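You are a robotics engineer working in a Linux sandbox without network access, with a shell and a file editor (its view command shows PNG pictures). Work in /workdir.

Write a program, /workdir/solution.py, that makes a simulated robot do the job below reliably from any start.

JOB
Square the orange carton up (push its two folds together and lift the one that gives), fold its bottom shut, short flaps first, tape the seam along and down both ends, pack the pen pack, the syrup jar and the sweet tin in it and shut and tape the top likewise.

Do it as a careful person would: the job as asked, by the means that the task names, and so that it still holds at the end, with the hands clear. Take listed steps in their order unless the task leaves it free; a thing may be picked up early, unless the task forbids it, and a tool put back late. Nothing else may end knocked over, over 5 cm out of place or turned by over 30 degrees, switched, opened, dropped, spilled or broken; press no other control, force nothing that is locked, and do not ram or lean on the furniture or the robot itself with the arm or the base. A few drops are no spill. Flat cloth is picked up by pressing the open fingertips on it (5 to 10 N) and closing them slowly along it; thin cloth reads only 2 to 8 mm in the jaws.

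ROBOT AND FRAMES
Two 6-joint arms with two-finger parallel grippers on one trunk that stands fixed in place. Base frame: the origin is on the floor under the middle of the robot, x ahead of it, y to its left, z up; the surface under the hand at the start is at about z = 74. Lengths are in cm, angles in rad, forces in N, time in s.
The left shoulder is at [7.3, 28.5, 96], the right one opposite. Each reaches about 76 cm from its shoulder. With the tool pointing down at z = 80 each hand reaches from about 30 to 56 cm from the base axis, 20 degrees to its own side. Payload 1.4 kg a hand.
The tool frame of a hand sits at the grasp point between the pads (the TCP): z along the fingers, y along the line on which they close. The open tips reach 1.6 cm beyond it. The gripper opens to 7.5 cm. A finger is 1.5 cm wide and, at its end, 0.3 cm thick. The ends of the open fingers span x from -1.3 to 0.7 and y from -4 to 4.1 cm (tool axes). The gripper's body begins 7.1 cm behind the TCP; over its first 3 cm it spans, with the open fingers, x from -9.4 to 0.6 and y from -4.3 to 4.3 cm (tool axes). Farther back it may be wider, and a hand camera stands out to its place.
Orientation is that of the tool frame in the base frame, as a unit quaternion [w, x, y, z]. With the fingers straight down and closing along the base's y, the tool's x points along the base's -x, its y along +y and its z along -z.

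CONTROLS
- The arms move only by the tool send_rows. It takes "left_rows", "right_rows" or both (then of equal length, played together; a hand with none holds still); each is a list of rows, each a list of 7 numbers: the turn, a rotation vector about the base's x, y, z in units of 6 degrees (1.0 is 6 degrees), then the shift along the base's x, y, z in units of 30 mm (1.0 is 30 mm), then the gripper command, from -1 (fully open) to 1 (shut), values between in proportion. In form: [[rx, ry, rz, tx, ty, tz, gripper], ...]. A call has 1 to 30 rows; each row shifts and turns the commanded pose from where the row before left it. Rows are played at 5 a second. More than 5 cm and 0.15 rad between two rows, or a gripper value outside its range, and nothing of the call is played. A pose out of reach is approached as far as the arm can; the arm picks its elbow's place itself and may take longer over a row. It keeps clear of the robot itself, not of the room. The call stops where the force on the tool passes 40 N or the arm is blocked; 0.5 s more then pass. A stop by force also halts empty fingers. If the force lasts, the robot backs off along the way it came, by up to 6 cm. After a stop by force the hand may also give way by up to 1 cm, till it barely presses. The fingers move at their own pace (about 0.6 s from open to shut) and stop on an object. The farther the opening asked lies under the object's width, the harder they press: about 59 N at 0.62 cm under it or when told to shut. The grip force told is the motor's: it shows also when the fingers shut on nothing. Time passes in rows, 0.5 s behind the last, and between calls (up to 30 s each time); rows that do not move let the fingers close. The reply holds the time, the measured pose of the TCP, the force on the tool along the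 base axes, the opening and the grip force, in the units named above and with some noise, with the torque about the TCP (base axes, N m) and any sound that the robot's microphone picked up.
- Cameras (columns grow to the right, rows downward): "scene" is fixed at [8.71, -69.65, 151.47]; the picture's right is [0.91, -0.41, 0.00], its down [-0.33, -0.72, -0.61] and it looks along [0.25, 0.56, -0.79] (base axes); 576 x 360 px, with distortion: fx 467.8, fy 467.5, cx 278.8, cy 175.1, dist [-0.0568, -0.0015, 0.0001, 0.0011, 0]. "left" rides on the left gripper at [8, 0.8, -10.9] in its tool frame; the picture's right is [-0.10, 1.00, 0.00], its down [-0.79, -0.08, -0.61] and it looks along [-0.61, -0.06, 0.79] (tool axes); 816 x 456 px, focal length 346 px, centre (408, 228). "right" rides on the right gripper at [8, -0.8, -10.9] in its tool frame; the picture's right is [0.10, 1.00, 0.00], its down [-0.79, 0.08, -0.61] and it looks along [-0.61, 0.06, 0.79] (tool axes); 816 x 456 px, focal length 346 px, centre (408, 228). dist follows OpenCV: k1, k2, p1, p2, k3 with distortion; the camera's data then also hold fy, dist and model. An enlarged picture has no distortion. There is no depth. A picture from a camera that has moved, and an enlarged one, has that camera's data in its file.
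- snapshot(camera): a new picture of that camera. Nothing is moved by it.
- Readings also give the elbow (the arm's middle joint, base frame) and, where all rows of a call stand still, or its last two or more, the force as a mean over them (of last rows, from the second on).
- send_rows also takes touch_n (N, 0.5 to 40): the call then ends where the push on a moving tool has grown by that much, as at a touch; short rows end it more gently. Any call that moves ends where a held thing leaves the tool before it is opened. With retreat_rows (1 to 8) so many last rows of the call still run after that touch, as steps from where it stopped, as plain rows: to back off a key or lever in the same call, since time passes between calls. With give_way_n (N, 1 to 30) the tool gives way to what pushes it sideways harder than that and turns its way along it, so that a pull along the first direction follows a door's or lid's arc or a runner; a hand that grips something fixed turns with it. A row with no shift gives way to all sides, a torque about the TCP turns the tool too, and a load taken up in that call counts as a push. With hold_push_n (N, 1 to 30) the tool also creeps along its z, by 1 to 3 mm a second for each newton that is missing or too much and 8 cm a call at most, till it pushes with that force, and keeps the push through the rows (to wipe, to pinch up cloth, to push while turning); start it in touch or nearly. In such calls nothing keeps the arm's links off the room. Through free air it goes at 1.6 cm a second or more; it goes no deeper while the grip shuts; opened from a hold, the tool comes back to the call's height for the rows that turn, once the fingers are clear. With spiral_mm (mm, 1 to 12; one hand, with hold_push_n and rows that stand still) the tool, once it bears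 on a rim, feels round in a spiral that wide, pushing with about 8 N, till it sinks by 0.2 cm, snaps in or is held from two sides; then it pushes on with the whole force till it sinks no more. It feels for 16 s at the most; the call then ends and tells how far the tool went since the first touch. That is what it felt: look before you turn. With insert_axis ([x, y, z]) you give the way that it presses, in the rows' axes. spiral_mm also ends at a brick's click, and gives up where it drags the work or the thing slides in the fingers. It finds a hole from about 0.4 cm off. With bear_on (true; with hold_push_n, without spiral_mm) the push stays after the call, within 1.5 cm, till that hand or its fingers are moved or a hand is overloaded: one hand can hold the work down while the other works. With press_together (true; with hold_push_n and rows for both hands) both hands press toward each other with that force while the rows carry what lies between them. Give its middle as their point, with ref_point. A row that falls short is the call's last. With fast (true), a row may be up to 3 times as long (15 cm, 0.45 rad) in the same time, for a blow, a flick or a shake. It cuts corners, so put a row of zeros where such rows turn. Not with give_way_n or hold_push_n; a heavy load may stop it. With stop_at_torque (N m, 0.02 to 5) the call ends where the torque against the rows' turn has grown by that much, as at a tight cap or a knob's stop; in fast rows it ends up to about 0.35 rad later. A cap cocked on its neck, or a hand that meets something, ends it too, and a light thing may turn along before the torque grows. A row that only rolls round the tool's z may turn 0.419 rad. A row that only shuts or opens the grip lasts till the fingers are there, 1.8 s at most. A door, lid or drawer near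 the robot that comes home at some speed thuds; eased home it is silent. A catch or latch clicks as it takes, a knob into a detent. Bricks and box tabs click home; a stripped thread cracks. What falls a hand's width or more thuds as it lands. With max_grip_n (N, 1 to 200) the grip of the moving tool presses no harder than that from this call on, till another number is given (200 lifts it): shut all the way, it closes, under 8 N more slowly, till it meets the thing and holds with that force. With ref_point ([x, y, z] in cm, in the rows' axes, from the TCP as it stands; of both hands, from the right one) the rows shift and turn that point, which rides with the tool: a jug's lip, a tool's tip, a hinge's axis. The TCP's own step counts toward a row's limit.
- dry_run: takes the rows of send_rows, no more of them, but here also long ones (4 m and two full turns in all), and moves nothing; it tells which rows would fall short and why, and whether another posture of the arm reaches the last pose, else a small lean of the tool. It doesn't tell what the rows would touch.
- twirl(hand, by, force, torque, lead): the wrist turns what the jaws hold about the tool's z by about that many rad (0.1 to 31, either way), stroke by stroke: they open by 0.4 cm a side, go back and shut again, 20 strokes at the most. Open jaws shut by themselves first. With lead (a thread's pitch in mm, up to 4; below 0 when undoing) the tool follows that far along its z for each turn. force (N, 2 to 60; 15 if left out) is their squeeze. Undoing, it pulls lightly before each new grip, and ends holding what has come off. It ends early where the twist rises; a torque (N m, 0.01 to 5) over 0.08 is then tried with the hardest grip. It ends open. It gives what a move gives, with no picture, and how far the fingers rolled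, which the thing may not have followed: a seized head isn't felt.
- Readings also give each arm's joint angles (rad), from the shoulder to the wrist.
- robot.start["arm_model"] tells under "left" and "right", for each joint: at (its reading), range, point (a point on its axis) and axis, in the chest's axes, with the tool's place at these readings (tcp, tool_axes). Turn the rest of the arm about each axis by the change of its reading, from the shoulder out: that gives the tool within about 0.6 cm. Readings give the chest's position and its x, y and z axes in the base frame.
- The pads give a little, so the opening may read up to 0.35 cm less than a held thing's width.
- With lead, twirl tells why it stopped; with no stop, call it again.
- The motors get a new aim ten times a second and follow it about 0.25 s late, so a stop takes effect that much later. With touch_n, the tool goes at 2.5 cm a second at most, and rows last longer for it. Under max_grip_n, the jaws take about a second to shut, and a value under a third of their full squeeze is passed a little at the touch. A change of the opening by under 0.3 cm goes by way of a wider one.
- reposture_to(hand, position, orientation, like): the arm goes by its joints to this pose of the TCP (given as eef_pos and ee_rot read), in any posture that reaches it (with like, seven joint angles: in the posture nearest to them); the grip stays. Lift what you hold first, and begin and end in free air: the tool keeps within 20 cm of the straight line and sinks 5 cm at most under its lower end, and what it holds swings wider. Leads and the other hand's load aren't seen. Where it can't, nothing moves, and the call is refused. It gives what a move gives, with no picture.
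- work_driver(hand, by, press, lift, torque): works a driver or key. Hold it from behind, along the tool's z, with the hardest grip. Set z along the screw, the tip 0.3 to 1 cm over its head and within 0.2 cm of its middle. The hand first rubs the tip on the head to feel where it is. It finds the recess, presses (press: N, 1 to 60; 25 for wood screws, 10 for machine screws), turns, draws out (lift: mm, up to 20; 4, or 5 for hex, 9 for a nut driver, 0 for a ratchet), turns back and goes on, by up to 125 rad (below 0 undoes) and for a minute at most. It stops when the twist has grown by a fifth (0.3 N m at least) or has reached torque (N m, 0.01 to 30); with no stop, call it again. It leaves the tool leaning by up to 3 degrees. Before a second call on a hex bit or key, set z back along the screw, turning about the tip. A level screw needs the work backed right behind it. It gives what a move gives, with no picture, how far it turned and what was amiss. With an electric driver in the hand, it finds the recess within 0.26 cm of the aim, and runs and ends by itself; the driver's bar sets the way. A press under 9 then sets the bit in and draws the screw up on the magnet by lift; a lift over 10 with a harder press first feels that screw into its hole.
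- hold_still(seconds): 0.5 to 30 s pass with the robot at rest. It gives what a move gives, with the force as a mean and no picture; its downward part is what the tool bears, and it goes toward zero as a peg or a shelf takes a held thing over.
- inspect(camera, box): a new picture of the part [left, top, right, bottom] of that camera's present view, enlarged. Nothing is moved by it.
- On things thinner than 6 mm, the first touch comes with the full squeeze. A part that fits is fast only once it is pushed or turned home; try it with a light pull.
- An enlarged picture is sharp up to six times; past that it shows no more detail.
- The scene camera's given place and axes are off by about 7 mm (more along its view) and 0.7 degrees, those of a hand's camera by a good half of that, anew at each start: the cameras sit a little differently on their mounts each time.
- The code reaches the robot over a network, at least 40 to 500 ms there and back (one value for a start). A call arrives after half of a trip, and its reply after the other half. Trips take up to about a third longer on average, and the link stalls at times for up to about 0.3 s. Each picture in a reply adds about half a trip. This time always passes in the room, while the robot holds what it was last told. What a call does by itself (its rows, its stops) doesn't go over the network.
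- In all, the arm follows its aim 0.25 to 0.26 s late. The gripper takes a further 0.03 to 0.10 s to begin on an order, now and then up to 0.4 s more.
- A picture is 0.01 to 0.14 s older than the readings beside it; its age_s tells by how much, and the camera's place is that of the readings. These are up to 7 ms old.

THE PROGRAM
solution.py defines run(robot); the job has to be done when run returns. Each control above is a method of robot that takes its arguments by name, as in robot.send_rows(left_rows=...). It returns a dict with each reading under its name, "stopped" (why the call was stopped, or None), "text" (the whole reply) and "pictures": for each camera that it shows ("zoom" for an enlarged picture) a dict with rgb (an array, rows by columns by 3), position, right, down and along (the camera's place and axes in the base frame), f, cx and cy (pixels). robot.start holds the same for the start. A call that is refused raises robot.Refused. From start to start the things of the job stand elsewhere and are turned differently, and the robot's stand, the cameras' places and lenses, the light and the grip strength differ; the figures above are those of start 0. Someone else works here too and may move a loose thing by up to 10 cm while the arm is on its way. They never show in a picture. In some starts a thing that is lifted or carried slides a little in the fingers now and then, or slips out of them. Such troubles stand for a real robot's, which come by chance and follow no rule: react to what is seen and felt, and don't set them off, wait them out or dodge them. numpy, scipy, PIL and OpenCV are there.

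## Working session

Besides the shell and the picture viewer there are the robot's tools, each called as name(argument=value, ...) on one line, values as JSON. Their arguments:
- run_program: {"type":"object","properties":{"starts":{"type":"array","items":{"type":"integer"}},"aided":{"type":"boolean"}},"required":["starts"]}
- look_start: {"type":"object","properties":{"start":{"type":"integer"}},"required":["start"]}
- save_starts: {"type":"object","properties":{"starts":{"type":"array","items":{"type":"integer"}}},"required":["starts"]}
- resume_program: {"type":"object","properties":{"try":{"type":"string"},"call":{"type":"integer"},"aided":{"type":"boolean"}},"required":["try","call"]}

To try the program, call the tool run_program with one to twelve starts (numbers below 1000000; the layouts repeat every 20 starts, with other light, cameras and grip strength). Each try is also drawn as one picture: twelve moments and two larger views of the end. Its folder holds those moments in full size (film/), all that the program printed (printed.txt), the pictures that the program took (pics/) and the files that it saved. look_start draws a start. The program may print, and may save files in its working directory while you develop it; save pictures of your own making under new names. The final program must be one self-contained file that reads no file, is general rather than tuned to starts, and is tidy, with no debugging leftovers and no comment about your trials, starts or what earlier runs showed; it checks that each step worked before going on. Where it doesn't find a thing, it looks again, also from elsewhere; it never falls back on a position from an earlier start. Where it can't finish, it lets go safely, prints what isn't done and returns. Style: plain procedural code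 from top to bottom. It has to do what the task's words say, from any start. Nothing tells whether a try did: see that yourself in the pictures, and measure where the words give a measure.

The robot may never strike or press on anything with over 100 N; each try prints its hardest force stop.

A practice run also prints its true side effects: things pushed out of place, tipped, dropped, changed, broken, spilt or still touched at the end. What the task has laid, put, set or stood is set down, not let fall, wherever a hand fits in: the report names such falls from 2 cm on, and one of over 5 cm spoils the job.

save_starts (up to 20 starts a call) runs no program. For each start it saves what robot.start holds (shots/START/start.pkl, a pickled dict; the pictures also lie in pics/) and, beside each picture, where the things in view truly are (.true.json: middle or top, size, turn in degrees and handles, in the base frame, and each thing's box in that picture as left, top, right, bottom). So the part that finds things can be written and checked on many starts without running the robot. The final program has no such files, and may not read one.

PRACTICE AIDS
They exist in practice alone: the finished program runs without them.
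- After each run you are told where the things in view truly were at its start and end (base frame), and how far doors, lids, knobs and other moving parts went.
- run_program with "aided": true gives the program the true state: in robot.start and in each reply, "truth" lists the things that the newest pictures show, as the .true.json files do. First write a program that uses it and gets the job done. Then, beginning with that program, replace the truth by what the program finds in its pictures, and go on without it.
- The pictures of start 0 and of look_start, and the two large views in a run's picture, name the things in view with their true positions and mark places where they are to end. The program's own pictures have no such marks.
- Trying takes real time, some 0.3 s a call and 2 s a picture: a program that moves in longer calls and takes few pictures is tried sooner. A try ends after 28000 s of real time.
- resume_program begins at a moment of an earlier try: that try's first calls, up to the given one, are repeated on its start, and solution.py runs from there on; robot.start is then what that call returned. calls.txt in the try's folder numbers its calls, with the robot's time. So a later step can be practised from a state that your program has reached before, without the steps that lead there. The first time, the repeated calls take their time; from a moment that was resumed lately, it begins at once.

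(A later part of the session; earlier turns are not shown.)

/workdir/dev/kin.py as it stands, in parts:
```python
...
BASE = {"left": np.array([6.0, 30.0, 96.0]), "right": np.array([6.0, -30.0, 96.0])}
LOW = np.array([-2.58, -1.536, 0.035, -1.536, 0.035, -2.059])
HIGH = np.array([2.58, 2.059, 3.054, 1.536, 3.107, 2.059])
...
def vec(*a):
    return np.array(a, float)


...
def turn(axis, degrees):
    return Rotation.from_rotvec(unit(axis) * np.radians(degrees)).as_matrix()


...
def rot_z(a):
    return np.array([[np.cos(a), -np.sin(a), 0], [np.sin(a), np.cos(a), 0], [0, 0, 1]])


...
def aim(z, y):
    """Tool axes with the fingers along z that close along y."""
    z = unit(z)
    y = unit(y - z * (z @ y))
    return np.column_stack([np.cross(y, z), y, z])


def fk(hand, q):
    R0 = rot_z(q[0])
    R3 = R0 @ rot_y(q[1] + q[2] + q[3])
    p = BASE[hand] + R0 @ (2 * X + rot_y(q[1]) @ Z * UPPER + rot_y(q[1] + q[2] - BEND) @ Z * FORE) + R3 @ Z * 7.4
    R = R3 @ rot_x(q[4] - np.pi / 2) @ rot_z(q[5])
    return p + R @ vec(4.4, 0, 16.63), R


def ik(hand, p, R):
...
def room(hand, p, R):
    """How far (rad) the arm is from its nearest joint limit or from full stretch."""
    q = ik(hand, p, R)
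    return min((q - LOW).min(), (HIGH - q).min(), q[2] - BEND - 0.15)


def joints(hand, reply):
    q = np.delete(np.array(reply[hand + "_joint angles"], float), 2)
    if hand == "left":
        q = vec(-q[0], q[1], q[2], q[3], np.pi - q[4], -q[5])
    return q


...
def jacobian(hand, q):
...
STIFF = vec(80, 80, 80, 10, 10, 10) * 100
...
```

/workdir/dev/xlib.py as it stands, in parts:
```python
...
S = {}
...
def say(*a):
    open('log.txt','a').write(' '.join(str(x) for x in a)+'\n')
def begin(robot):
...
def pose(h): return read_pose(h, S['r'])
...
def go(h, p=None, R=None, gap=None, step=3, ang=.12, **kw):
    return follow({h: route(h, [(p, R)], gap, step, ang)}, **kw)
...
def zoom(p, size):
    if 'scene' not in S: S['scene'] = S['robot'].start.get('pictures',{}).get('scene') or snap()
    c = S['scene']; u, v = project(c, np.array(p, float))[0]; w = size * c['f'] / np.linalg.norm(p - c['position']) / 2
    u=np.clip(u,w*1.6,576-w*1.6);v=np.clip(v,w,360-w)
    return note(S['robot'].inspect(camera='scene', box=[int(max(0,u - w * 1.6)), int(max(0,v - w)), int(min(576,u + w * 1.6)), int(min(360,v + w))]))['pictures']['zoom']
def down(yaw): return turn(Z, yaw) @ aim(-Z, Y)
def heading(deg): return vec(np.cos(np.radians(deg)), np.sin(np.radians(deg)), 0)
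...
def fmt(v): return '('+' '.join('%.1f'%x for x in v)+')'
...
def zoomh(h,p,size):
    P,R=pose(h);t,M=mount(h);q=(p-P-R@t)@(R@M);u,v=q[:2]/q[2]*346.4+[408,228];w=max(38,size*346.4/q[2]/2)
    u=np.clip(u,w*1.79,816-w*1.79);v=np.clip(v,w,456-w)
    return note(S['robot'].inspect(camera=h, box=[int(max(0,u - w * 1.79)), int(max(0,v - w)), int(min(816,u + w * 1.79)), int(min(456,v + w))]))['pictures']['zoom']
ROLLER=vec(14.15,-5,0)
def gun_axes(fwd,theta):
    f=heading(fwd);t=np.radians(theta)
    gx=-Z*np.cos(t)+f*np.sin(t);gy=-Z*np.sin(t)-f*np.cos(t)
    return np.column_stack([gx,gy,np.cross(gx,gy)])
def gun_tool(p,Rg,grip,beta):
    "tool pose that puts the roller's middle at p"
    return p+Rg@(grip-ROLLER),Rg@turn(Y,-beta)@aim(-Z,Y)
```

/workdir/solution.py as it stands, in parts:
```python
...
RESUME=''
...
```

View /workdir/v/a.png

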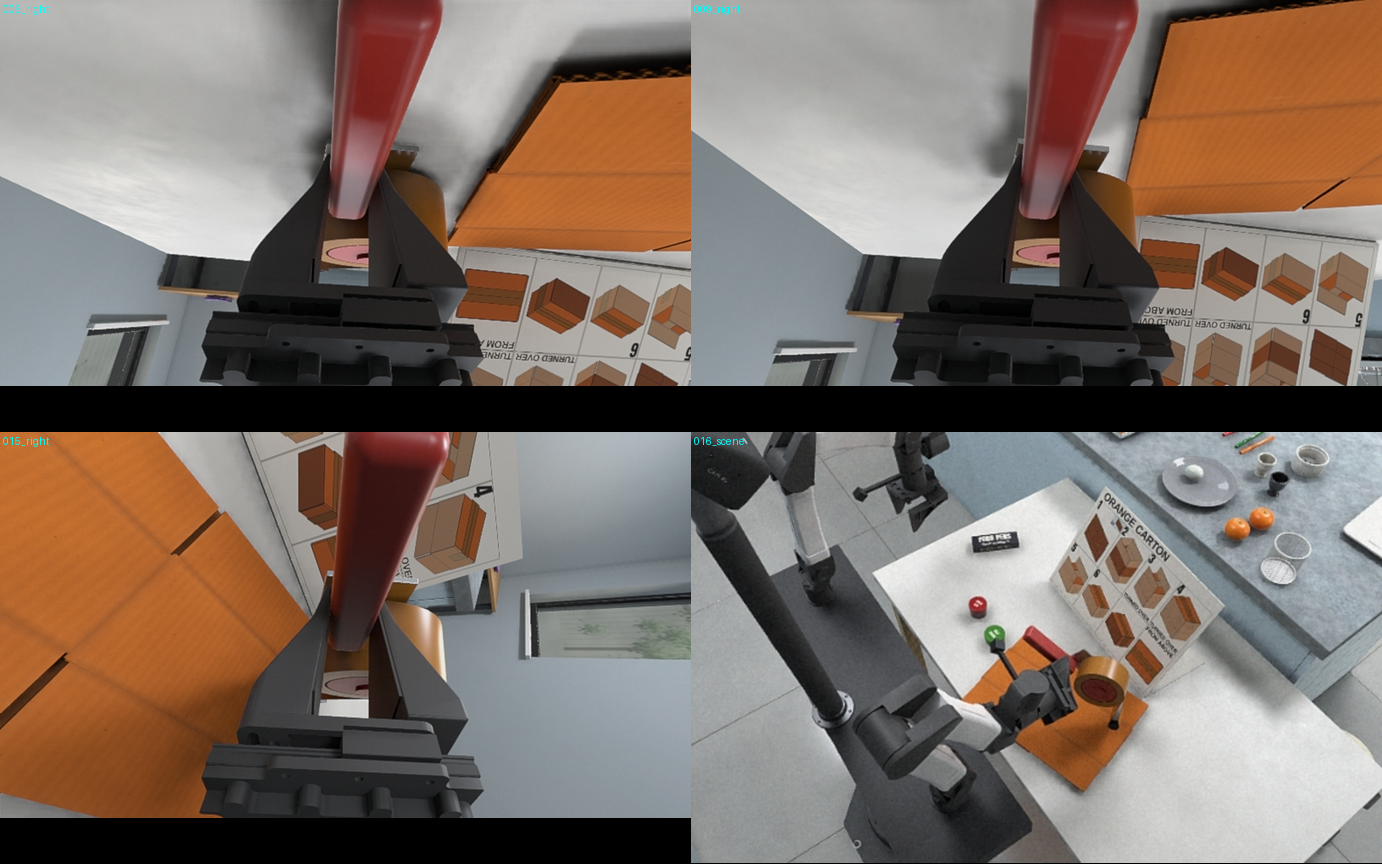

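```bash
cd /workdir && cat > dev/reach1.py <<'E'
exec(open('dev/kin.py').read());RESUME='';exec(open('dev/xlib.py').read())
import itertools
grip=vec(-5.5,-2,0)
for top in(85.1,92.6):
 for flip in(0,1):
  for beta in(-20,0,20,40):
   out=''
   for fwd in(60,90,120,150,180,210,240,270):
    best=(-9,)
    for cx,cy in itertools.product((34,38,42,46),(-30,-20,-10,0,10)):
        m=9
        for s,dz in((-12,-5),(-12,1.2),(0,1.2),(12,1.2),(12,-5)):
            p,R=gun_tool(vec(cx,cy,top+dz)+heading(fwd)*s,gun_axes(fwd,-55),grip,beta)
            if flip:R=R@rot_z(np.pi)
            w=p-R@vec(4.4,0,16.63)
            m=min(m,room('right',p,R),(np.linalg.norm((w-BASE['right'])[:2])-12)/10)
        best=max(best,(m,cx,cy))
    out+=f' {fwd}:{best[0]:5.2f}({best[1]},{best[2]:3d})'
   print(top,flip,beta,out)
E
python3 dev/reach1.py
```

```text
85.1 0 -20  60:-0.51(46,-10) 90:-0.30(46,  0) 120:-0.11(46, 10) 150:-0.24(38, 10) 180:-0.64(34, 10) 210:-1.04(34,-20) 240:-1.14(34,-30) 270:-1.27(34,-20)
85.1 0 0  60:-0.12(46,-10) 90:-0.12(46,  0) 120:-0.12(46, 10) 150:-0.12(46, 10) 180:-0.16(46, 10) 210:-0.18(42, 10) 240:-1.04(34,-20) 270:-1.39(42,-20)
85.1 0 20  60:-0.85(38,-30) 90:-0.53(46,-30) 120:-0.26(46,-30) 150:-0.19(46,-10) 180: 0.07(46,-20) 210: 0.30(42, 10) 240:-0.68(34, 10) 270:-1.25(34,-10)
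85.1 0 40  60:-0.83(38,-30) 90:-0.57(34,-20) 120:-0.69(38,-30) 150:-0.37(46,-20) 180:-0.05(46,  0) 210: 0.35(46,  0) 240: 0.07(34, 10) 270:-0.92(34,  0)
85.1 1 -20  60:-0.37(46,-20) 90:-0.10(46,  0) 120: 0.02(46, 10) 150:-0.06(46, 10) 180:-0.54(46, 10) 210:-0.97(34,-20) 240:-1.19(34,-20) 270:-1.59(34,-10)
85.1 1 0  60: 0.14(46,-20) 90: 0.22(46,-10) 120: 0.40(46, 10) 150: 0.31(46, 10) 180:-0.01(46, 10) 210:-0.11(42, 10) 240:-1.00(34,-20) 270:-1.48(42,-10)
85.1 1 20  60:-0.61(34,-30) 90: 0.37(46,-30) 120: 0.48(46,-10) 150: 0.72(46, 10) 180: 0.39(34, 10) 210: 0.23(46, 10) 240:-0.62(34,  0) 270:-1.23(34,-10)
85.1 1 40  60:-1.28(34,-30) 90: 0.29(46,-30) 120: 0.42(46,-30) 150: 0.58(46,  0) 180: 0.69(34, 10) 210: 0.17(46, 10) 240:-0.68(34,-20) 270:-0.81(34,  0)
92.6 0 -20  60:-0.27(46,-10) 90:-0.07(46,  0) 120:-0.08(38, 10) 150:-0.22(34, 10) 180:-0.57(34, 10) 210:-1.21(34,-20) 240:-1.30(34,-30) 270:-1.43(34,-20)
92.6 0 0  60:-0.12(46,-20) 90:-0.12(46,  0) 120:-0.12(46, 10) 150:-0.12(46, 10) 180:-0.12(46, 10) 210:-0.12(34, 10) 240:-1.24(34,-20) 270:-1.52(42,-20)
92.6 0 20  60:-0.85(38,-30) 90:-0.53(46,-30) 120:-0.26(46,-30) 150:-0.12(46,-20) 180: 0.05(46,-10) 210: 0.30(42, 10) 240:-0.93(34, 10) 270:-1.41(38,-10)
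92.6 0 40  60:-0.98(34,-30) 90:-0.76(34,-30) 120:-0.69(38,-30) 150:-0.37(46,-20) 180:-0.05(46,  0) 210: 0.47(46, 10) 240:-0.23(34, 10) 270:-1.30(38,-10)
92.6 1 -20  60:-0.06(46,-30) 90: 0.07(42,  0) 120: 0.25(46, 10) 150: 0.18(46, 10) 180:-0.19(34, 10) 210:-1.19(34,-20) 240:-1.40(34,-20) 270:-1.73(42,-10)
92.6 1 0  60: 0.31(46,-30) 90: 0.47(46,-20) 120: 0.53(46,  0) 150: 0.59(46, 10) 180: 0.38(46, 10) 210: 0.04(34, 10) 240:-1.24(34,-20) 270:-1.60(42,-20)
92.6 1 20  60:-0.97(34,-30) 90: 0.37(46,-30) 120: 0.49(46,-20) 150: 0.81(46, 10) 180: 0.53(34, 10) 210: 0.32(46, 10) 240:-0.89(34,  0) 270:-1.47(34,  0)
92.6 1 40  60:-1.48(34,-30) 90:-0.32(42,-30) 120: 0.47(46,-30) 150: 0.60(46,-10) 180: 0.81(38, 10) 210: 0.42(46, 10) 240:-0.78(42, 10) 270:-1.04(34, 10)
```

```bash
cd /workdir && cat >> dev/xlib.py <<'E'
def loaded(hand,p,R,loads):
    q=ik(hand,p,R);W=np.zeros(6)
    for f,a in loads: W+=np.r_[f,np.cross(a-p,f)]
    p0,R0=fk(hand,q);p1,R1=fk(hand,np.clip(q+jacobian(hand,q).T@W/STIFF,LOW,HIGH))
    return p+p1-p0,R1@R0.T@R
def gun_cmd(p,Rg,grip,beta,F=np.zeros(3)):
    return loaded('right',*gun_tool(p,Rg,grip,beta),[(Z*4.3,p+Rg@(vec(2.5,-.3,0)-ROLLER)),(F,p)])
def gun_now(grip,beta):
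    p,R=pose('right');Rg=R@(turn(Y,-beta)@aim(-Z,Y)).T
    return p-Rg@(grip-ROLLER),Rg
def gun_felt(grip,beta):
    h='right';a,Rg=gun_now(grip,beta)
    p,R=pose(h);q=joints(h,S['r']);J=jacobian(h,q);d=(ik(h,*S['cmd'][h])-q)*STIFF
    d-=J.T@np.r_[Z*4.3,np.cross(a+Rg@(vec(2.5,-.3,0)-ROLLER)-p,Z*4.3)]
    Jp=J[:3]+np.cross(J[3:].T,a-p).T;w=1/vec(70,110,110,8,8,8)
    return np.linalg.lstsq(Jp.T*w[:,None],d*w,rcond=None)[0]
def extra():
    return [l for l in S['r']['text'].split('\n') if not l.startswith(('left_','right_','time_s','chest'))]
E
./mk 17 9 <<'E'
def run(robot):
    begin(robot)
    T=S['truth'];grip=vec(-5.5,-2,0);beta=25
    fw=120;f=heading(fw);P=vec(48,-31,75.3+1.2)
    def g(s,z,th=-72,F=0,step=1,tag=''):
        go('right',*gun_cmd(P+f*s+Z*z,gun_axes(fw,th),grip,beta,-Z*F),step=step)
        p,Rg=gun_now(grip,beta);Ff=gun_felt(grip,beta);B=np.array([f,np.cross(Z,f),Z])
        say(S['n'],s,z,th,fmt(B@(p-P)),'F',fmt(B@Ff),T['orange carton']['centre'],extra() if S['n']<11 else S['r']['text'][-80:] if 'sound' in S['r']['text'] else '')
        return p
    g(0,5,step=3);g(0,1);g(0,0);p=g(0,0,F=4);p=g(0,0,F=8);zoom(p,20)
    for s in(1,2,3,5,7,9,12): p=g(s,0,F=8)
    zoom(p,20)
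    for z in(0,1,2,4,6): p=g(12,z)
    zoom(p,20);say([t for t in T.values() if 'tape' in t['name']])
E
```

```text
(no output)
```

resume_program(try="017_start3", call=9, aided=true)

```text
start 3: the program ran to its end; ended at 35 s after 20 calls; force stops 1, the hardest at 40 N; side effects: kit gun is still touched; picture: runs/018_start3/film.png
truly, at the start (base frame, cm): orange carton middle [36.3, -14.2, 74.2], turned -74.0 degrees; pen pack middle [55.1, 28.9, 75.1], turned -26.0 degrees; orange carton inside top [31.6, -15.6, 81.8], turned -74.0 degrees; syrup jar middle [38.4, 11.5, 75.9], turned 105.0 degrees; sweet tin middle [37.2, 2.0, 75.4], turned 91.0 degrees; orange carton left wall middle [35.5, -11.3, 74.8], turned to 2.0 degrees (shut 90.0, open 0.0); orange carton left bottom flap middle [26.9, -13.9, 74.8], turned to 0.0 degrees (shut 90.0, open 0.0); orange carton front bottom flap middle [27.3, -16.9, 74.2], turned to 0.0 degrees (shut 90.0, open 0.0); orange carton back wall middle [40.6, -28.6, 75.1], turned to 178.0 degrees (shut 90.0, open 0.0); orange carton left top flap middle [44.1, -8.8, 74.8], turned to 0.0 degrees (shut 90.0, open 0.0); orange carton front top flap middle [45.3, -11.6, 74.2], turned to 0.0 degrees (shut 90.0, open 0.0); orange carton back bottom flap middle [31.6, -31.2, 75.1], turned to 0.0 degrees (shut 90.0, open 0.0); orange carton back top flap middle [49.6, -25.9, 75.1], turned to 0.0 degrees (shut 90.0, open 0.0); red tape gun middle [42.0, -46.2, 76.9], turned 2.0 degrees; leaflet middle [67.8, -12.1, 87.3], turned -94.0 degrees
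truly, at the end (base frame, cm): orange carton middle [36.5, -14.1, 74.2], turned -74.0 degrees; pen pack middle [55.1, 28.9, 75.1], turned -26.0 degrees; orange carton inside top [31.7, -15.4, 81.8], turned -74.0 degrees; syrup jar middle [38.4, 11.5, 75.9], turned 105.0 degrees; sweet tin middle [37.2, 2.0, 75.4], turned 91.0 degrees; red tape gun middle [38.1, -17.0, 90.4], turned -72.0 degrees; orange carton left wall middle [35.6, -11.2, 74.8], turned to 2.0 degrees (shut 90.0, open 0.0); orange carton left bottom flap middle [27.0, -13.6, 74.8], turned to 0.0 degrees (shut 90.0, open 0.0); orange carton left top flap middle [44.3, -8.7, 74.8], turned to 0.0 degrees (shut 90.0, open 0.0); orange carton front bottom flap middle [27.4, -16.6, 74.2], turned to -0.0 degrees (shut 90.0, open 0.0); orange carton front top flap middle [45.5, -11.5, 74.2], turned to -0.0 degrees (shut 90.0, open 0.0); orange carton back wall middle [40.5, -28.5, 75.1], turned to 178.0 degrees (shut 90.0, open 0.0); orange carton back bottom flap middle [31.5, -31.0, 75.1], turned to 0.0 degrees (shut 90.0, open 0.0); orange carton back top flap middle [49.5, -26.0, 75.1], turned to 0.0 degrees (shut 90.0, open 0.0); orange carton right wall middle [41.3, -31.4, 74.4], turned to 2.0 degrees (shut 90.0, open 0.0); orange carton right top flap middle [50.0, -29.0, 74.4], turned to 0.1 degrees (shut 90.0, open 0.0)
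truly, parts that move: orange carton left wall turns from 90 (shut) to 0 (open) degrees: 2 at the start, 2 to 2 on the way, 2 at the end; orange carton left bottom flap turns from 90 (shut) to 0 (open) degrees: 0 at the start, 0 to 0 on the way, 0 at the end; orange carton front bottom flap turns from 90 (shut) to 0 (open) degrees: 0 at the start, 0 to 0 on the way, -0 at the end; orange carton back wall turns from 90 (shut) to 0 (open) degrees: 178 at the start, 178 to 178 on the way, 178 at the end; orange carton left top flap turns from 90 (shut) to 0 (open) degrees: 0 at the start, 0 to 0 on the way, 0 at the end; orange carton front top flap turns from 90 (shut) to 0 (open) degrees: 0 at the start, 0 to 0 on the way, -0 at the end; orange carton back bottom flap turns from 90 (shut) to 0 (open) degrees: 0 at the start, 0 to 0 on the way, 0 at the end; orange carton back top flap turns from 90 (shut) to 0 (open) degrees: 0 at the start, 0 to 0 on the way, 0 at the end
```

```bash
cd /workdir && ./lg; ./sheet - 3 0 6 1
```

```text
10 0 5 -72 (-1.6 6.9 -2.0) F (10.3 2.6 1.2) [36.3, -14.2, 74.5] ["right joints allow a turn about the tool's z of: [0.0, -4.014]"]
WARN room right -0.02 [ 0.5  1.   2.9 -1.5  1.9  1.9]
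11 0 1 -72 (-0.9 7.2 -5.0) F (-3.8 -4.1 -8.1) [36.3, -14.2, 74.5] 
WARN room right -0.0 [ 0.5  1.   2.9 -1.5  1.9  1.9]
12 0 0 -72 (-1.0 7.2 -4.9) F (-8.9 -6.6 -11.5) [36.3, -14.2, 74.5] 
WARN room right -0.0 [ 0.5  1.1  2.9 -1.5  1.9  1.9]
STOP stopped in row 1 (right hand): the force on the tool passed its limit at 40 N (the readings are from after the stop); the commanded pose is now the measured one
13 0 0 -72 (-1.6 6.8 -3.5) F (-3.4 -0.6 -4.9) [36.4, -14.1, 74.5] 
WARN room right -0.0 [ 0.5  1.1  2.9 -1.5  1.9  2. ]
14 0 0 -72 (-1.6 6.6 -3.6) F (2.1 -2.1 -9.2) [36.4, -14.1, 74.5] 
16 1 0 -72 (-1.5 6.7 -3.7) F (19.0 6.7 1.2) [36.4, -14.1, 74.5] 
17 2 0 -72 (-1.6 6.7 -3.6) F (37.6 16.7 12.7) [36.4, -14.1, 74.5] 
18 3 0 -72 (-1.6 6.7 -3.6) F (56.2 26.7 24.3) [36.4, -14.1, 74.5] 
WARN room right -0.0 [ 0.7  1.1  2.9 -1.5  2.2  2. ]
19 5 0 -72 (-1.6 6.7 -3.6) F (93.0 46.2 47.0) [36.4, -14.1, 74.5] 
WARN room right -0.0 [ 0.8  1.   2.9 -1.5  2.3  2.1]
20 7 0 -72 (-1.6 6.7 -3.6) F (128.4 65.0 69.0) [36.4, -14.1, 74.5] 
WARN room right -0.0 [ 0.9  1.   2.8 -1.5  2.3  2.1]
21 9 0 -72 (-1.6 6.8 -3.7) F (160.0 81.5 88.7) [36.4, -14.1, 74.5] 
WARN room right -0.01 [ 1.   0.9  2.8 -1.5  2.5  2.1]
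22 12 0 -72 (1.0 7.5 -2.9) F (150.6 78.2 75.2) [36.5, -14.1, 74.5] 
24 12 0 -72 (1.3 6.9 -2.1) F (137.5 74.4 68.7) [36.5, -14.1, 74.5] 
WARN room right -0.0 [ 1.   0.9  2.8 -1.5  2.5  2. ]
25 12 1 -72 (2.0 6.6 -1.9) F (134.3 76.6 77.2) [36.5, -14.1, 74.5] 
WARN room right -0.0 [ 1.   0.8  2.8 -1.5  2.5  2. ]
26 12 2 -72 (2.8 6.0 -1.8) F (129.7 80.7 86.4) [36.5, -14.1, 74.5] 
WARN room right -0.0 [ 1.   0.6  2.9 -1.5  2.5  2. ]
27 12 4 -72 (4.0 4.4 0.7) F (126.1 90.6 93.7) [36.5, -14.1, 74.2] 
WARN room right -0.0 [ 1.   0.5  2.9 -1.5  2.5  2. ]
28 12 6 -72 (5.0 2.8 3.6) F (120.1 99.6 94.3) [36.5, -14.1, 74.2] 
[{'name': 'red tape gun', 'centre': [38.1, -17.0, 90.4], 'size': [30.7, 12.5, 5.8], 'yaw': -72.0, 'tilt': 76, 'foot_top_z': [79.6, 101.2], 'handles': [[34.8, -8.2, 91.4]]}]
29 34.7 s inspect
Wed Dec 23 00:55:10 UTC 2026
/workdir/runs/018_start3 3
```

View /workdir/v/a.png

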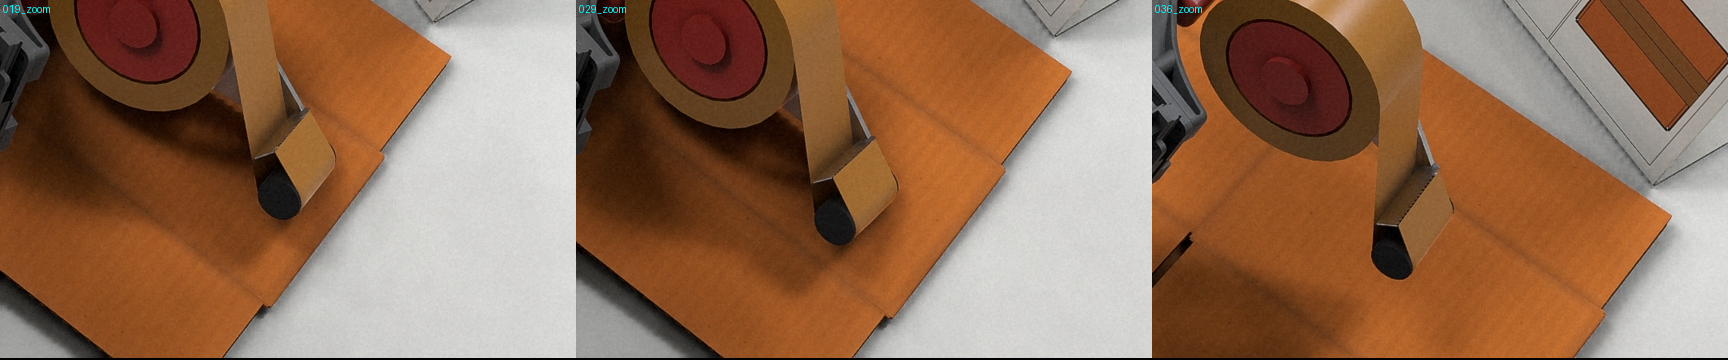

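```bash
cd /workdir && cat runs/017_start3/calls.txt | cut -c1-100; cat > dev/reach2.py <<'E'
exec(open('dev/kin.py').read());RESUME='';exec(open('dev/xlib.py').read())
import itertools
grip=vec(-5.5,-2,0);beta=25;o=[]
for fw,x,y,th in itertools.product(range(150,250,10),(42,45,48),(-5,-10,-15,-20),(-45,-55,-65)):
    m=9
    for s in(0,6,12):
        p,R=gun_tool(vec(x,y,76.3)+heading(fw)*s,gun_axes(fw,th),grip,beta);w=p-R@vec(4.4,0,16.63)
        m=min(m,room('right',p,R),(w[0]-20)/10)
    o.append((round(m,2),fw,x,y,th))
print(sorted(o)[-12:])
E
python3 dev/reach2.py
```

```text
1 2.8 s send_rows
2 4.7 s send_rows
3 5.5 s send_rows
4 6.8 s send_rows
5 7.0 s snapshot
6 9.3 s send_rows
7 10.2 s send_rows
8 10.3 s snapshot
9 11.7 s send_rows
10 15.9 s send_rows
11 16.8 s send_rows
12 16.9 s snapshot
13 17.1 s snapshot
[(np.float64(0.27), 190, 48, -15, -45), (np.float64(0.27), 200, 42, -10, -45), (np.float64(0.27), 200, 42, -5, -45), (np.float64(0.27), 200, 45, -10, -45), (np.float64(0.27), 200, 45, -5, -45), (np.float64(0.27), 200, 48, -10, -45), (np.float64(0.27), 200, 48, -5, -45), (np.float64(0.27), 210, 48, -5, -45), (np.float64(0.28), 190, 48, -10, -45), (np.float64(0.28), 210, 42, -5, -45), (np.float64(0.29), 190, 48, -20, -45), (np.float64(0.29), 210, 45, -5, -45)]
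```

```bash
cd /workdir && ./mk 17 9 <<'E'
def run(robot):
    begin(robot)
    T=S['truth'];grip=vec(-5.5,-2,0);beta=25
    fw=192;f=heading(fw);P=vec(48,-20,75.2+1.2)
    def g(s,z,th=-45,F=0,step=1,tag=''):
        go('right',*gun_cmd(P+f*s+Z*z,gun_axes(fw,th),grip,beta,-Z*F),step=step)
        p,Rg=gun_now(grip,beta);Ff=gun_felt(grip,beta);B=np.array([f,np.cross(Z,f),Z])
        say(S['n'],s,z,th,fmt(B@(p-P)),'F',fmt(B@Ff),T['orange carton']['centre'],extra()[1:])
        return p
    g(0,5,step=3);g(0,1);g(0,0);p=g(0,0,F=4);p=g(0,0,F=8);zoom(p,20)
    for s in(1,2,3,5,7,9,12): p=g(s,0,F=8)
    zoom(p,20)
    for z in(0,1,2,4,6): p=g(12,z)
    zoom(p,20);say([t for t in T.values() if 'tape' in t['name']])
E
```

```text
(no output)
```

resume_program(try="017_start3", call=9, aided=true)

```text
start 3: the program ran to its end; ended at 34 s after 20 calls; force stops 0; side effects: kit gun is still touched; picture: runs/019_start3/film.png
truly, at the start (base frame, cm): orange carton middle [36.3, -14.2, 74.2], turned -74.0 degrees; pen pack middle [55.1, 28.9, 75.1], turned -26.0 degrees; orange carton inside top [31.6, -15.6, 81.8], turned -74.0 degrees; syrup jar middle [38.4, 11.5, 75.9], turned 105.0 degrees; sweet tin middle [37.2, 2.0, 75.4], turned 91.0 degrees; orange carton left wall middle [35.5, -11.3, 74.8], turned to 2.0 degrees (shut 90.0, open 0.0); orange carton left bottom flap middle [26.9, -13.9, 74.8], turned to 0.0 degrees (shut 90.0, open 0.0); orange carton front bottom flap middle [27.3, -16.9, 74.2], turned to 0.0 degrees (shut 90.0, open 0.0); orange carton back wall middle [40.6, -28.6, 75.1], turned to 178.0 degrees (shut 90.0, open 0.0); orange carton left top flap middle [44.1, -8.8, 74.8], turned to 0.0 degrees (shut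 90.0, open 0.0); orange carton front top flap middle [45.3, -11.6, 74.2], turned to 0.0 degrees (shut 90.0, open 0.0); orange carton back bottom flap middle [31.6, -31.2, 75.1], turned to 0.0 degrees (shut 90.0, open 0.0); orange carton back top flap middle [49.6, -25.9, 75.1], turned to 0.0 degrees (shut 90.0, open 0.0); red tape gun middle [42.0, -46.2, 76.9], turned 2.0 degrees; leaflet middle [67.8, -12.1, 87.3], turned -94.0 degrees
truly, at the end (base frame, cm): orange carton middle [36.3, -14.2, 74.2], turned -74.0 degrees; pen pack middle [55.1, 28.9, 75.1], turned -26.0 degrees; orange carton inside top [31.6, -15.6, 81.8], turned -74.0 degrees; syrup jar middle [38.4, 11.5, 75.9], turned 105.0 degrees; sweet tin middle [37.2, 2.0, 75.4], turned 91.0 degrees; red tape gun middle [29.5, -23.4, 94.3], turned 13.0 degrees; orange carton back bottom flap middle [31.6, -31.2, 75.1], turned to 0.0 degrees (shut 90.0, open 0.0); orange carton front bottom flap middle [27.3, -16.9, 74.2], turned to 0.0 degrees (shut 90.0, open 0.0); orange carton left bottom flap middle [26.9, -13.9, 74.8], turned to 0.0 degrees (shut 90.0, open 0.0); orange carton back wall middle [40.6, -28.6, 75.1], turned to 178.0 degrees (shut 90.0, open 0.0); orange carton left wall middle [35.5, -11.3, 74.8], turned to 2.0 degrees (shut 90.0, open 0.0); orange carton back top flap middle [49.6, -25.9, 75.1], turned to 0.5 degrees (shut 90.0, open 0.0); orange carton front top flap middle [45.3, -11.6, 74.2], turned to 0.0 degrees (shut 90.0, open 0.0); orange carton left top flap middle [44.1, -8.8, 74.8], turned to 0.0 degrees (shut 90.0, open 0.0)
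truly, parts that move: orange carton left wall turns from 90 (shut) to 0 (open) degrees: 2 at the start, 2 to 2 on the way, 2 at the end; orange carton left bottom flap turns from 90 (shut) to 0 (open) degrees: 0 at the start, 0 to 0 on the way, 0 at the end; orange carton front bottom flap turns from 90 (shut) to 0 (open) degrees: 0 at the start, 0 to 0 on the way, 0 at the end; orange carton back wall turns from 90 (shut) to 0 (open) degrees: 178 at the start, 178 to 178 on the way, 178 at the end; orange carton left top flap turns from 90 (shut) to 0 (open) degrees: 0 at the start, 0 to 0 on the way, 0 at the end; orange carton front top flap turns from 90 (shut) to 0 (open) degrees: 0 at the start, 0 to 0 on the way, 0 at the end; orange carton back bottom flap turns from 90 (shut) to 0 (open) degrees: 0 at the start, 0 to 0 on the way, 0 at the end; orange carton back top flap turns from 90 (shut) to 0 (open) degrees: 0 at the start, 0 to 0.6 on the way, 0.5 at the end
```

```bash
cd /workdir && ./lg; ./sheet - 3 0 6 1
```

```text
10 0 5 -45 (-0.0 0.2 5.1) F (-0.7 -1.0 -0.6) [36.3, -14.2, 74.2] []
11 0 1 -45 (0.0 0.2 1.0) F (-0.6 -0.9 -0.4) [36.3, -14.2, 74.2] []
12 0 0 -45 (-0.0 0.2 0.0) F (-0.0 -0.4 0.4) [36.3, -14.2, 74.2] []
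13 0 0 -45 (0.5 0.1 -0.5) F (-0.5 -0.6 -3.5) [36.3, -14.2, 74.2] []
14 0 0 -45 (0.6 0.1 -0.6) F (0.5 0.3 -6.2) [36.3, -14.2, 74.2] []
16 1 0 -45 (0.8 0.2 -0.6) F (1.9 1.3 -4.8) [36.3, -14.2, 74.2] []
17 2 0 -45 (1.7 0.2 -0.6) F (2.2 1.6 -4.5) [36.3, -14.2, 74.2] []
18 3 0 -45 (2.6 0.2 -0.5) F (2.3 1.4 -4.5) [36.3, -14.2, 74.2] []
19 5 0 -45 (4.5 0.2 -0.4) F (2.3 1.5 -4.8) [36.3, -14.2, 74.2] []
20 7 0 -45 (6.4 0.2 -0.3) F (2.5 1.9 -4.4) [36.3, -14.2, 74.2] []
21 9 0 -45 (8.5 0.4 -0.2) F (1.1 0.2 -6.4) [36.3, -14.2, 74.2] []
22 12 0 -45 (11.2 0.5 -0.0) F (1.0 0.0 -7.2) [36.3, -14.2, 74.2] []
24 12 0 -45 (11.5 0.1 0.2) F (1.1 0.8 0.4) [36.3, -14.2, 74.2] []
25 12 1 -45 (11.7 0.0 1.1) F (0.9 0.5 0.6) [36.3, -14.2, 74.2] []
26 12 2 -45 (12.0 -0.0 1.8) F (0.6 0.6 0.8) [36.3, -14.2, 74.2] []
27 12 4 -45 (12.1 -0.1 3.8) F (0.6 0.6 0.9) [36.3, -14.2, 74.2] []
WARN room right -0.0 [-0.5  0.3  2.2  1.5  0.5 -0.3]
28 12 6 -45 (11.0 1.0 5.2) F (1.1 0.7 1.5) [36.3, -14.2, 74.2] []
[{'name': 'red tape gun', 'centre': [29.5, -23.4, 94.3], 'size': [30.7, 12.5, 5.8], 'yaw': 13.0, 'tilt': 88, 'foot_top_z': [79.9, 108.7], 'handles': [[21.2, -25.4, 98.6]]}]
29 33.7 s inspect
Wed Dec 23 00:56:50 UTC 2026
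/workdir/runs/019_start3 3
```

View /workdir/v/a.png

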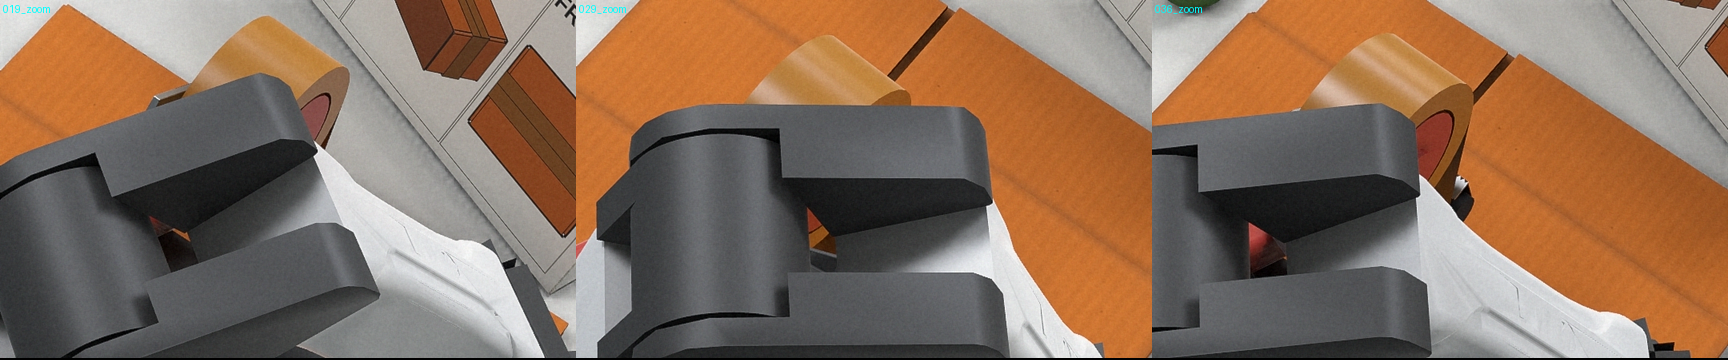

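View /workdir/runs/019_start3/film.png

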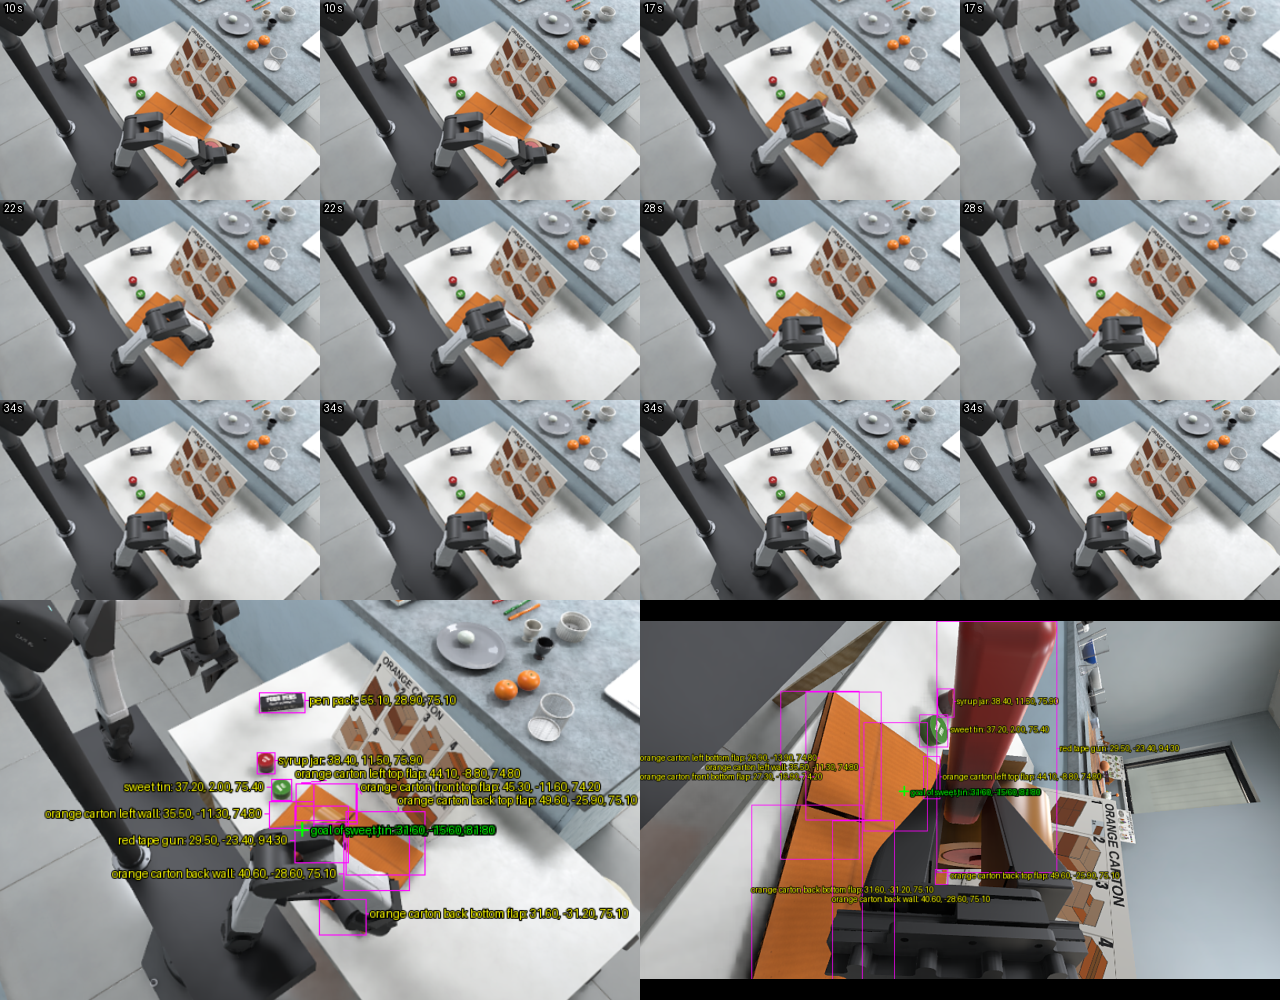

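```bash
cd /workdir && ./mk 17 9 <<'E'
def run(robot):
    begin(robot)
    T=S['truth'];grip=vec(-5.5,-2,0);beta=25
    fw=192;f=heading(fw);P=vec(46,-21,75.2+.8)
    go('left',vec(44,-3,88),turn(X,-35)@down(-75))
    def g(s,z,th=-45,F=0,step=1,roll=0):
        go('right',*gun_cmd(P+f*s+Z*z,turn(f,roll)@gun_axes(fw,th),grip,beta,-Z*F),step=step)
        p,Rg=gun_now(grip,beta);Ff=gun_felt(grip,beta);B=np.array([f,np.cross(Z,f),Z])
        say(S['n'],s,z,th,fmt(B@(p-P)),'F',fmt(B@Ff),T['red tape gun']['tilt'],extra()[1:])
        return p
    for th,F in((-45,16),(-65,14),(-20,14),(5,14)):
        g(0,3,th,step=3);g(0,0,th);p=g(0,0,th,F=F/2);p=g(0,0,th,F=F)
        for s in(2,5): p=g(s,0,th,F=F)
        zoomh('left',p,20)
        p=g(5,0,th);p=g(5,3,th)
        zoomh('left',p,20)
E
```

```text
(no output)
```

resume_program(try="017_start3", call=9, aided=true)

```text
start 3: the program ran to its end; ended at 65 s after 41 calls; force stops 0; side effects: kit gun is still touched; picture: runs/020_start3/film.png
truly, at the start (base frame, cm): orange carton middle [36.3, -14.2, 74.2], turned -74.0 degrees; pen pack middle [55.1, 28.9, 75.1], turned -26.0 degrees; orange carton inside top [31.6, -15.6, 81.8], turned -74.0 degrees; syrup jar middle [38.4, 11.5, 75.9], turned 105.0 degrees; sweet tin middle [37.2, 2.0, 75.4], turned 91.0 degrees; orange carton left wall middle [35.5, -11.3, 74.8], turned to 2.0 degrees (shut 90.0, open 0.0); orange carton left bottom flap middle [26.9, -13.9, 74.8], turned to 0.0 degrees (shut 90.0, open 0.0); orange carton front bottom flap middle [27.3, -16.9, 74.2], turned to 0.0 degrees (shut 90.0, open 0.0); orange carton back wall middle [40.6, -28.6, 75.1], turned to 178.0 degrees (shut 90.0, open 0.0); orange carton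 left top flap middle [44.1, -8.8, 74.8], turned to 0.0 degrees (shut 90.0, open 0.0); orange carton front top flap middle [45.3, -11.6, 74.2], turned to 0.0 degrees (shut 90.0, open 0.0); orange carton back bottom flap middle [31.6, -31.2, 75.1], turned to 0.0 degrees (shut 90.0, open 0.0); orange carton back top flap middle [49.6, -25.9, 75.1], turned to 0.0 degrees (shut 90.0, open 0.0); red tape gun middle [42.0, -46.2, 76.9], turned 2.0 degrees; leaflet middle [67.8, -12.1, 87.3], turned -94.0 degrees
truly, at the end (base frame, cm): orange carton middle [27.8, -15.6, 74.2], turned -80.0 degrees; pen pack middle [55.1, 28.9, 75.1], turned -26.0 degrees; orange carton inside top [22.9, -16.4, 81.8], turned -80.0 degrees; syrup jar middle [38.4, 11.5, 75.9], turned 105.0 degrees; sweet tin middle [37.2, 2.0, 75.4], turned 91.0 degrees; red tape gun middle [44.2, -21.5, 91.4], turned 8.0 degrees; orange carton left top flap middle [36.2, -11.1, 74.8], turned to 0.0 degrees (shut 90.0, open 0.0); orange carton front top flap middle [37.1, -14.0, 74.2], turned to 0.1 degrees (shut 90.0, open 0.0); orange carton back top flap middle [39.6, -28.8, 75.1], turned to 0.5 degrees (shut 90.0, open 0.0); orange carton left wall middle [27.3, -12.6, 74.8], turned to 2.0 degrees (shut 90.0, open 0.0); orange carton back wall middle [30.3, -30.4, 75.1], turned to 178.0 degrees (shut 90.0, open 0.0); leaflet middle [68.9, -12.0, 87.3], turned -92.0 degrees; orange carton back bottom flap middle [21.1, -31.9, 75.1], turned to 0.0 degrees (shut 90.0, open 0.0); orange carton left bottom flap middle [18.4, -14.1, 74.8], turned to 0.0 degrees (shut 90.0, open 0.0); orange carton front bottom flap middle [18.6, -17.2, 74.2], turned to 0.0 degrees (shut 90.0, open 0.0)
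truly, parts that move: orange carton left wall turns from 90 (shut) to 0 (open) degrees: 2 at the start, 2 to 2 on the way, 2 at the end; orange carton left bottom flap turns from 90 (shut) to 0 (open) degrees: 0 at the start, 0 to 0 on the way, 0 at the end; orange carton front bottom flap turns from 90 (shut) to 0 (open) degrees: 0 at the start, 0 to 0 on the way, 0 at the end; orange carton back wall turns from 90 (shut) to 0 (open) degrees: 178 at the start, 178 to 178 on the way, 178 at the end; orange carton left top flap turns from 90 (shut) to 0 (open) degrees: 0 at the start, 0 to 0 on the way, 0 at the end; orange carton front top flap turns from 90 (shut) to 0 (open) degrees: 0 at the start, 0 to 0.1 on the way, 0.1 at the end; orange carton back bottom flap turns from 90 (shut) to 0 (open) degrees: 0 at the start, 0 to 0 on the way, 0 at the end; orange carton back top flap turns from 90 (shut) to 0 (open) degrees: 0 at the start, 0 to 0.5 on the way, 0.5 at the end
```

```bash
cd /workdir && ./lg; ./sheet - 4 0 8 .85
```

```text
11 0 3 -45 (0.3 0.6 3.2) F (-2.3 -3.1 -2.4) 90 []
12 0 0 -45 (0.2 0.3 0.1) F (-0.6 -1.2 -0.1) 91 []
13 0 0 -45 (0.5 0.2 -0.1) F (-1.3 -1.8 -8.9) 91 []
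14 0 0 -45 (1.0 -0.0 -0.5) F (-0.6 -1.2 -15.8) 91 []
15 2 0 -45 (1.4 0.3 -0.5) F (2.4 1.2 -12.4) 90 []
16 5 0 -45 (3.8 0.8 -0.5) F (2.6 0.8 -12.4) 90 []
18 5 0 -45 (4.7 -0.1 0.2) F (0.8 0.6 0.1) 91 []
19 5 3 -45 (5.2 -0.0 2.8) F (0.2 -0.3 0.2) 91 []
21 0 3 -65 (0.3 -0.1 2.9) F (0.6 -0.4 1.7) 89 []
22 0 0 -65 (0.3 -0.1 -0.1) F (0.2 0.4 0.4) 89 []
23 0 0 -65 (0.5 -0.2 -0.2) F (-1.2 0.2 -8.1) 89 []
24 0 0 -65 (0.9 -0.4 -0.6) F (-0.7 -0.7 -13.5) 90 []
25 2 0 -65 (2.0 -0.0 -0.6) F (1.0 -0.9 -11.3) 90 []
26 5 0 -65 (4.8 0.4 -0.5) F (-0.1 -1.8 -12.3) 90 []
28 5 0 -65 (4.6 0.5 0.3) F (-0.9 -1.5 -1.1) 89 []
29 5 3 -65 (5.0 0.1 2.9) F (0.5 0.5 0.1) 89 []
31 0 3 -20 (-1.2 0.4 2.9) F (0.4 0.4 0.6) 92 []
32 0 0 -20 (-0.1 0.1 0.6) F (-0.5 -1.1 -1.7) 93 []
33 0 0 -20 (0.0 0.2 0.4) F (-0.5 -1.2 -8.7) 93 []
34 0 0 -20 (0.1 0.2 0.2) F (-0.5 -0.9 -15.0) 93 []
35 2 0 -20 (0.3 0.2 0.2) F (0.7 0.4 -13.2) 93 []
36 5 0 -20 (1.5 0.7 0.1) F (2.1 1.3 -11.4) 92 []
38 5 0 -20 (4.2 -0.3 0.6) F (0.5 -0.1 -1.7) 94 []
39 5 3 -20 (4.4 0.2 2.5) F (0.3 0.4 0.0) 93 []
WARN room right -0.99 [-0.1  1.4 -0.6  1.7  0.5  0.9]
41 0 3 5 (-8.4 3.7 -0.7) F (9.5 14.8 25.9) 88 ["right joints allow a turn about the tool's z of: [1.222, -0.175]"]
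WARN room right -0.87 [-0.1  1.4 -0.3  1.6  0.5  0.9]
42 0 0 5 (-9.3 3.7 -0.8) F (12.4 9.2 17.9) 88 []
WARN room right -0.73 [-0.1  1.4 -0.3  1.6  0.6  0.9]
43 0 0 5 (-9.4 3.8 -1.1) F (12.3 10.1 13.6) 88 []
WARN room right -0.72 [-0.1  1.5 -0.3  1.6  0.7  0.9]
44 0 0 5 (-10.6 4.6 -1.2) F (13.3 9.6 8.1) 87 []
WARN room right -0.64 [-0.1  1.2  0.7  1.5  0.7  0.8]
45 2 0 5 (-6.2 3.1 -1.2) F (7.9 -3.6 -12.2) 88 []
46 5 0 5 (1.1 1.4 -0.9) F (6.2 -4.9 -14.5) 91 []
WARN room right -0.01 [-0.2  1.   1.   1.5  0.5  0.8]
48 5 0 5 (3.5 0.7 -0.6) F (4.0 -5.1 -7.7) 93 []
49 5 3 5 (2.6 2.1 0.7) F (3.0 -3.9 -5.1) 89 []
50 65.2 s inspect
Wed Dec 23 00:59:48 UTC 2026
/workdir/runs/020_start3 8
```

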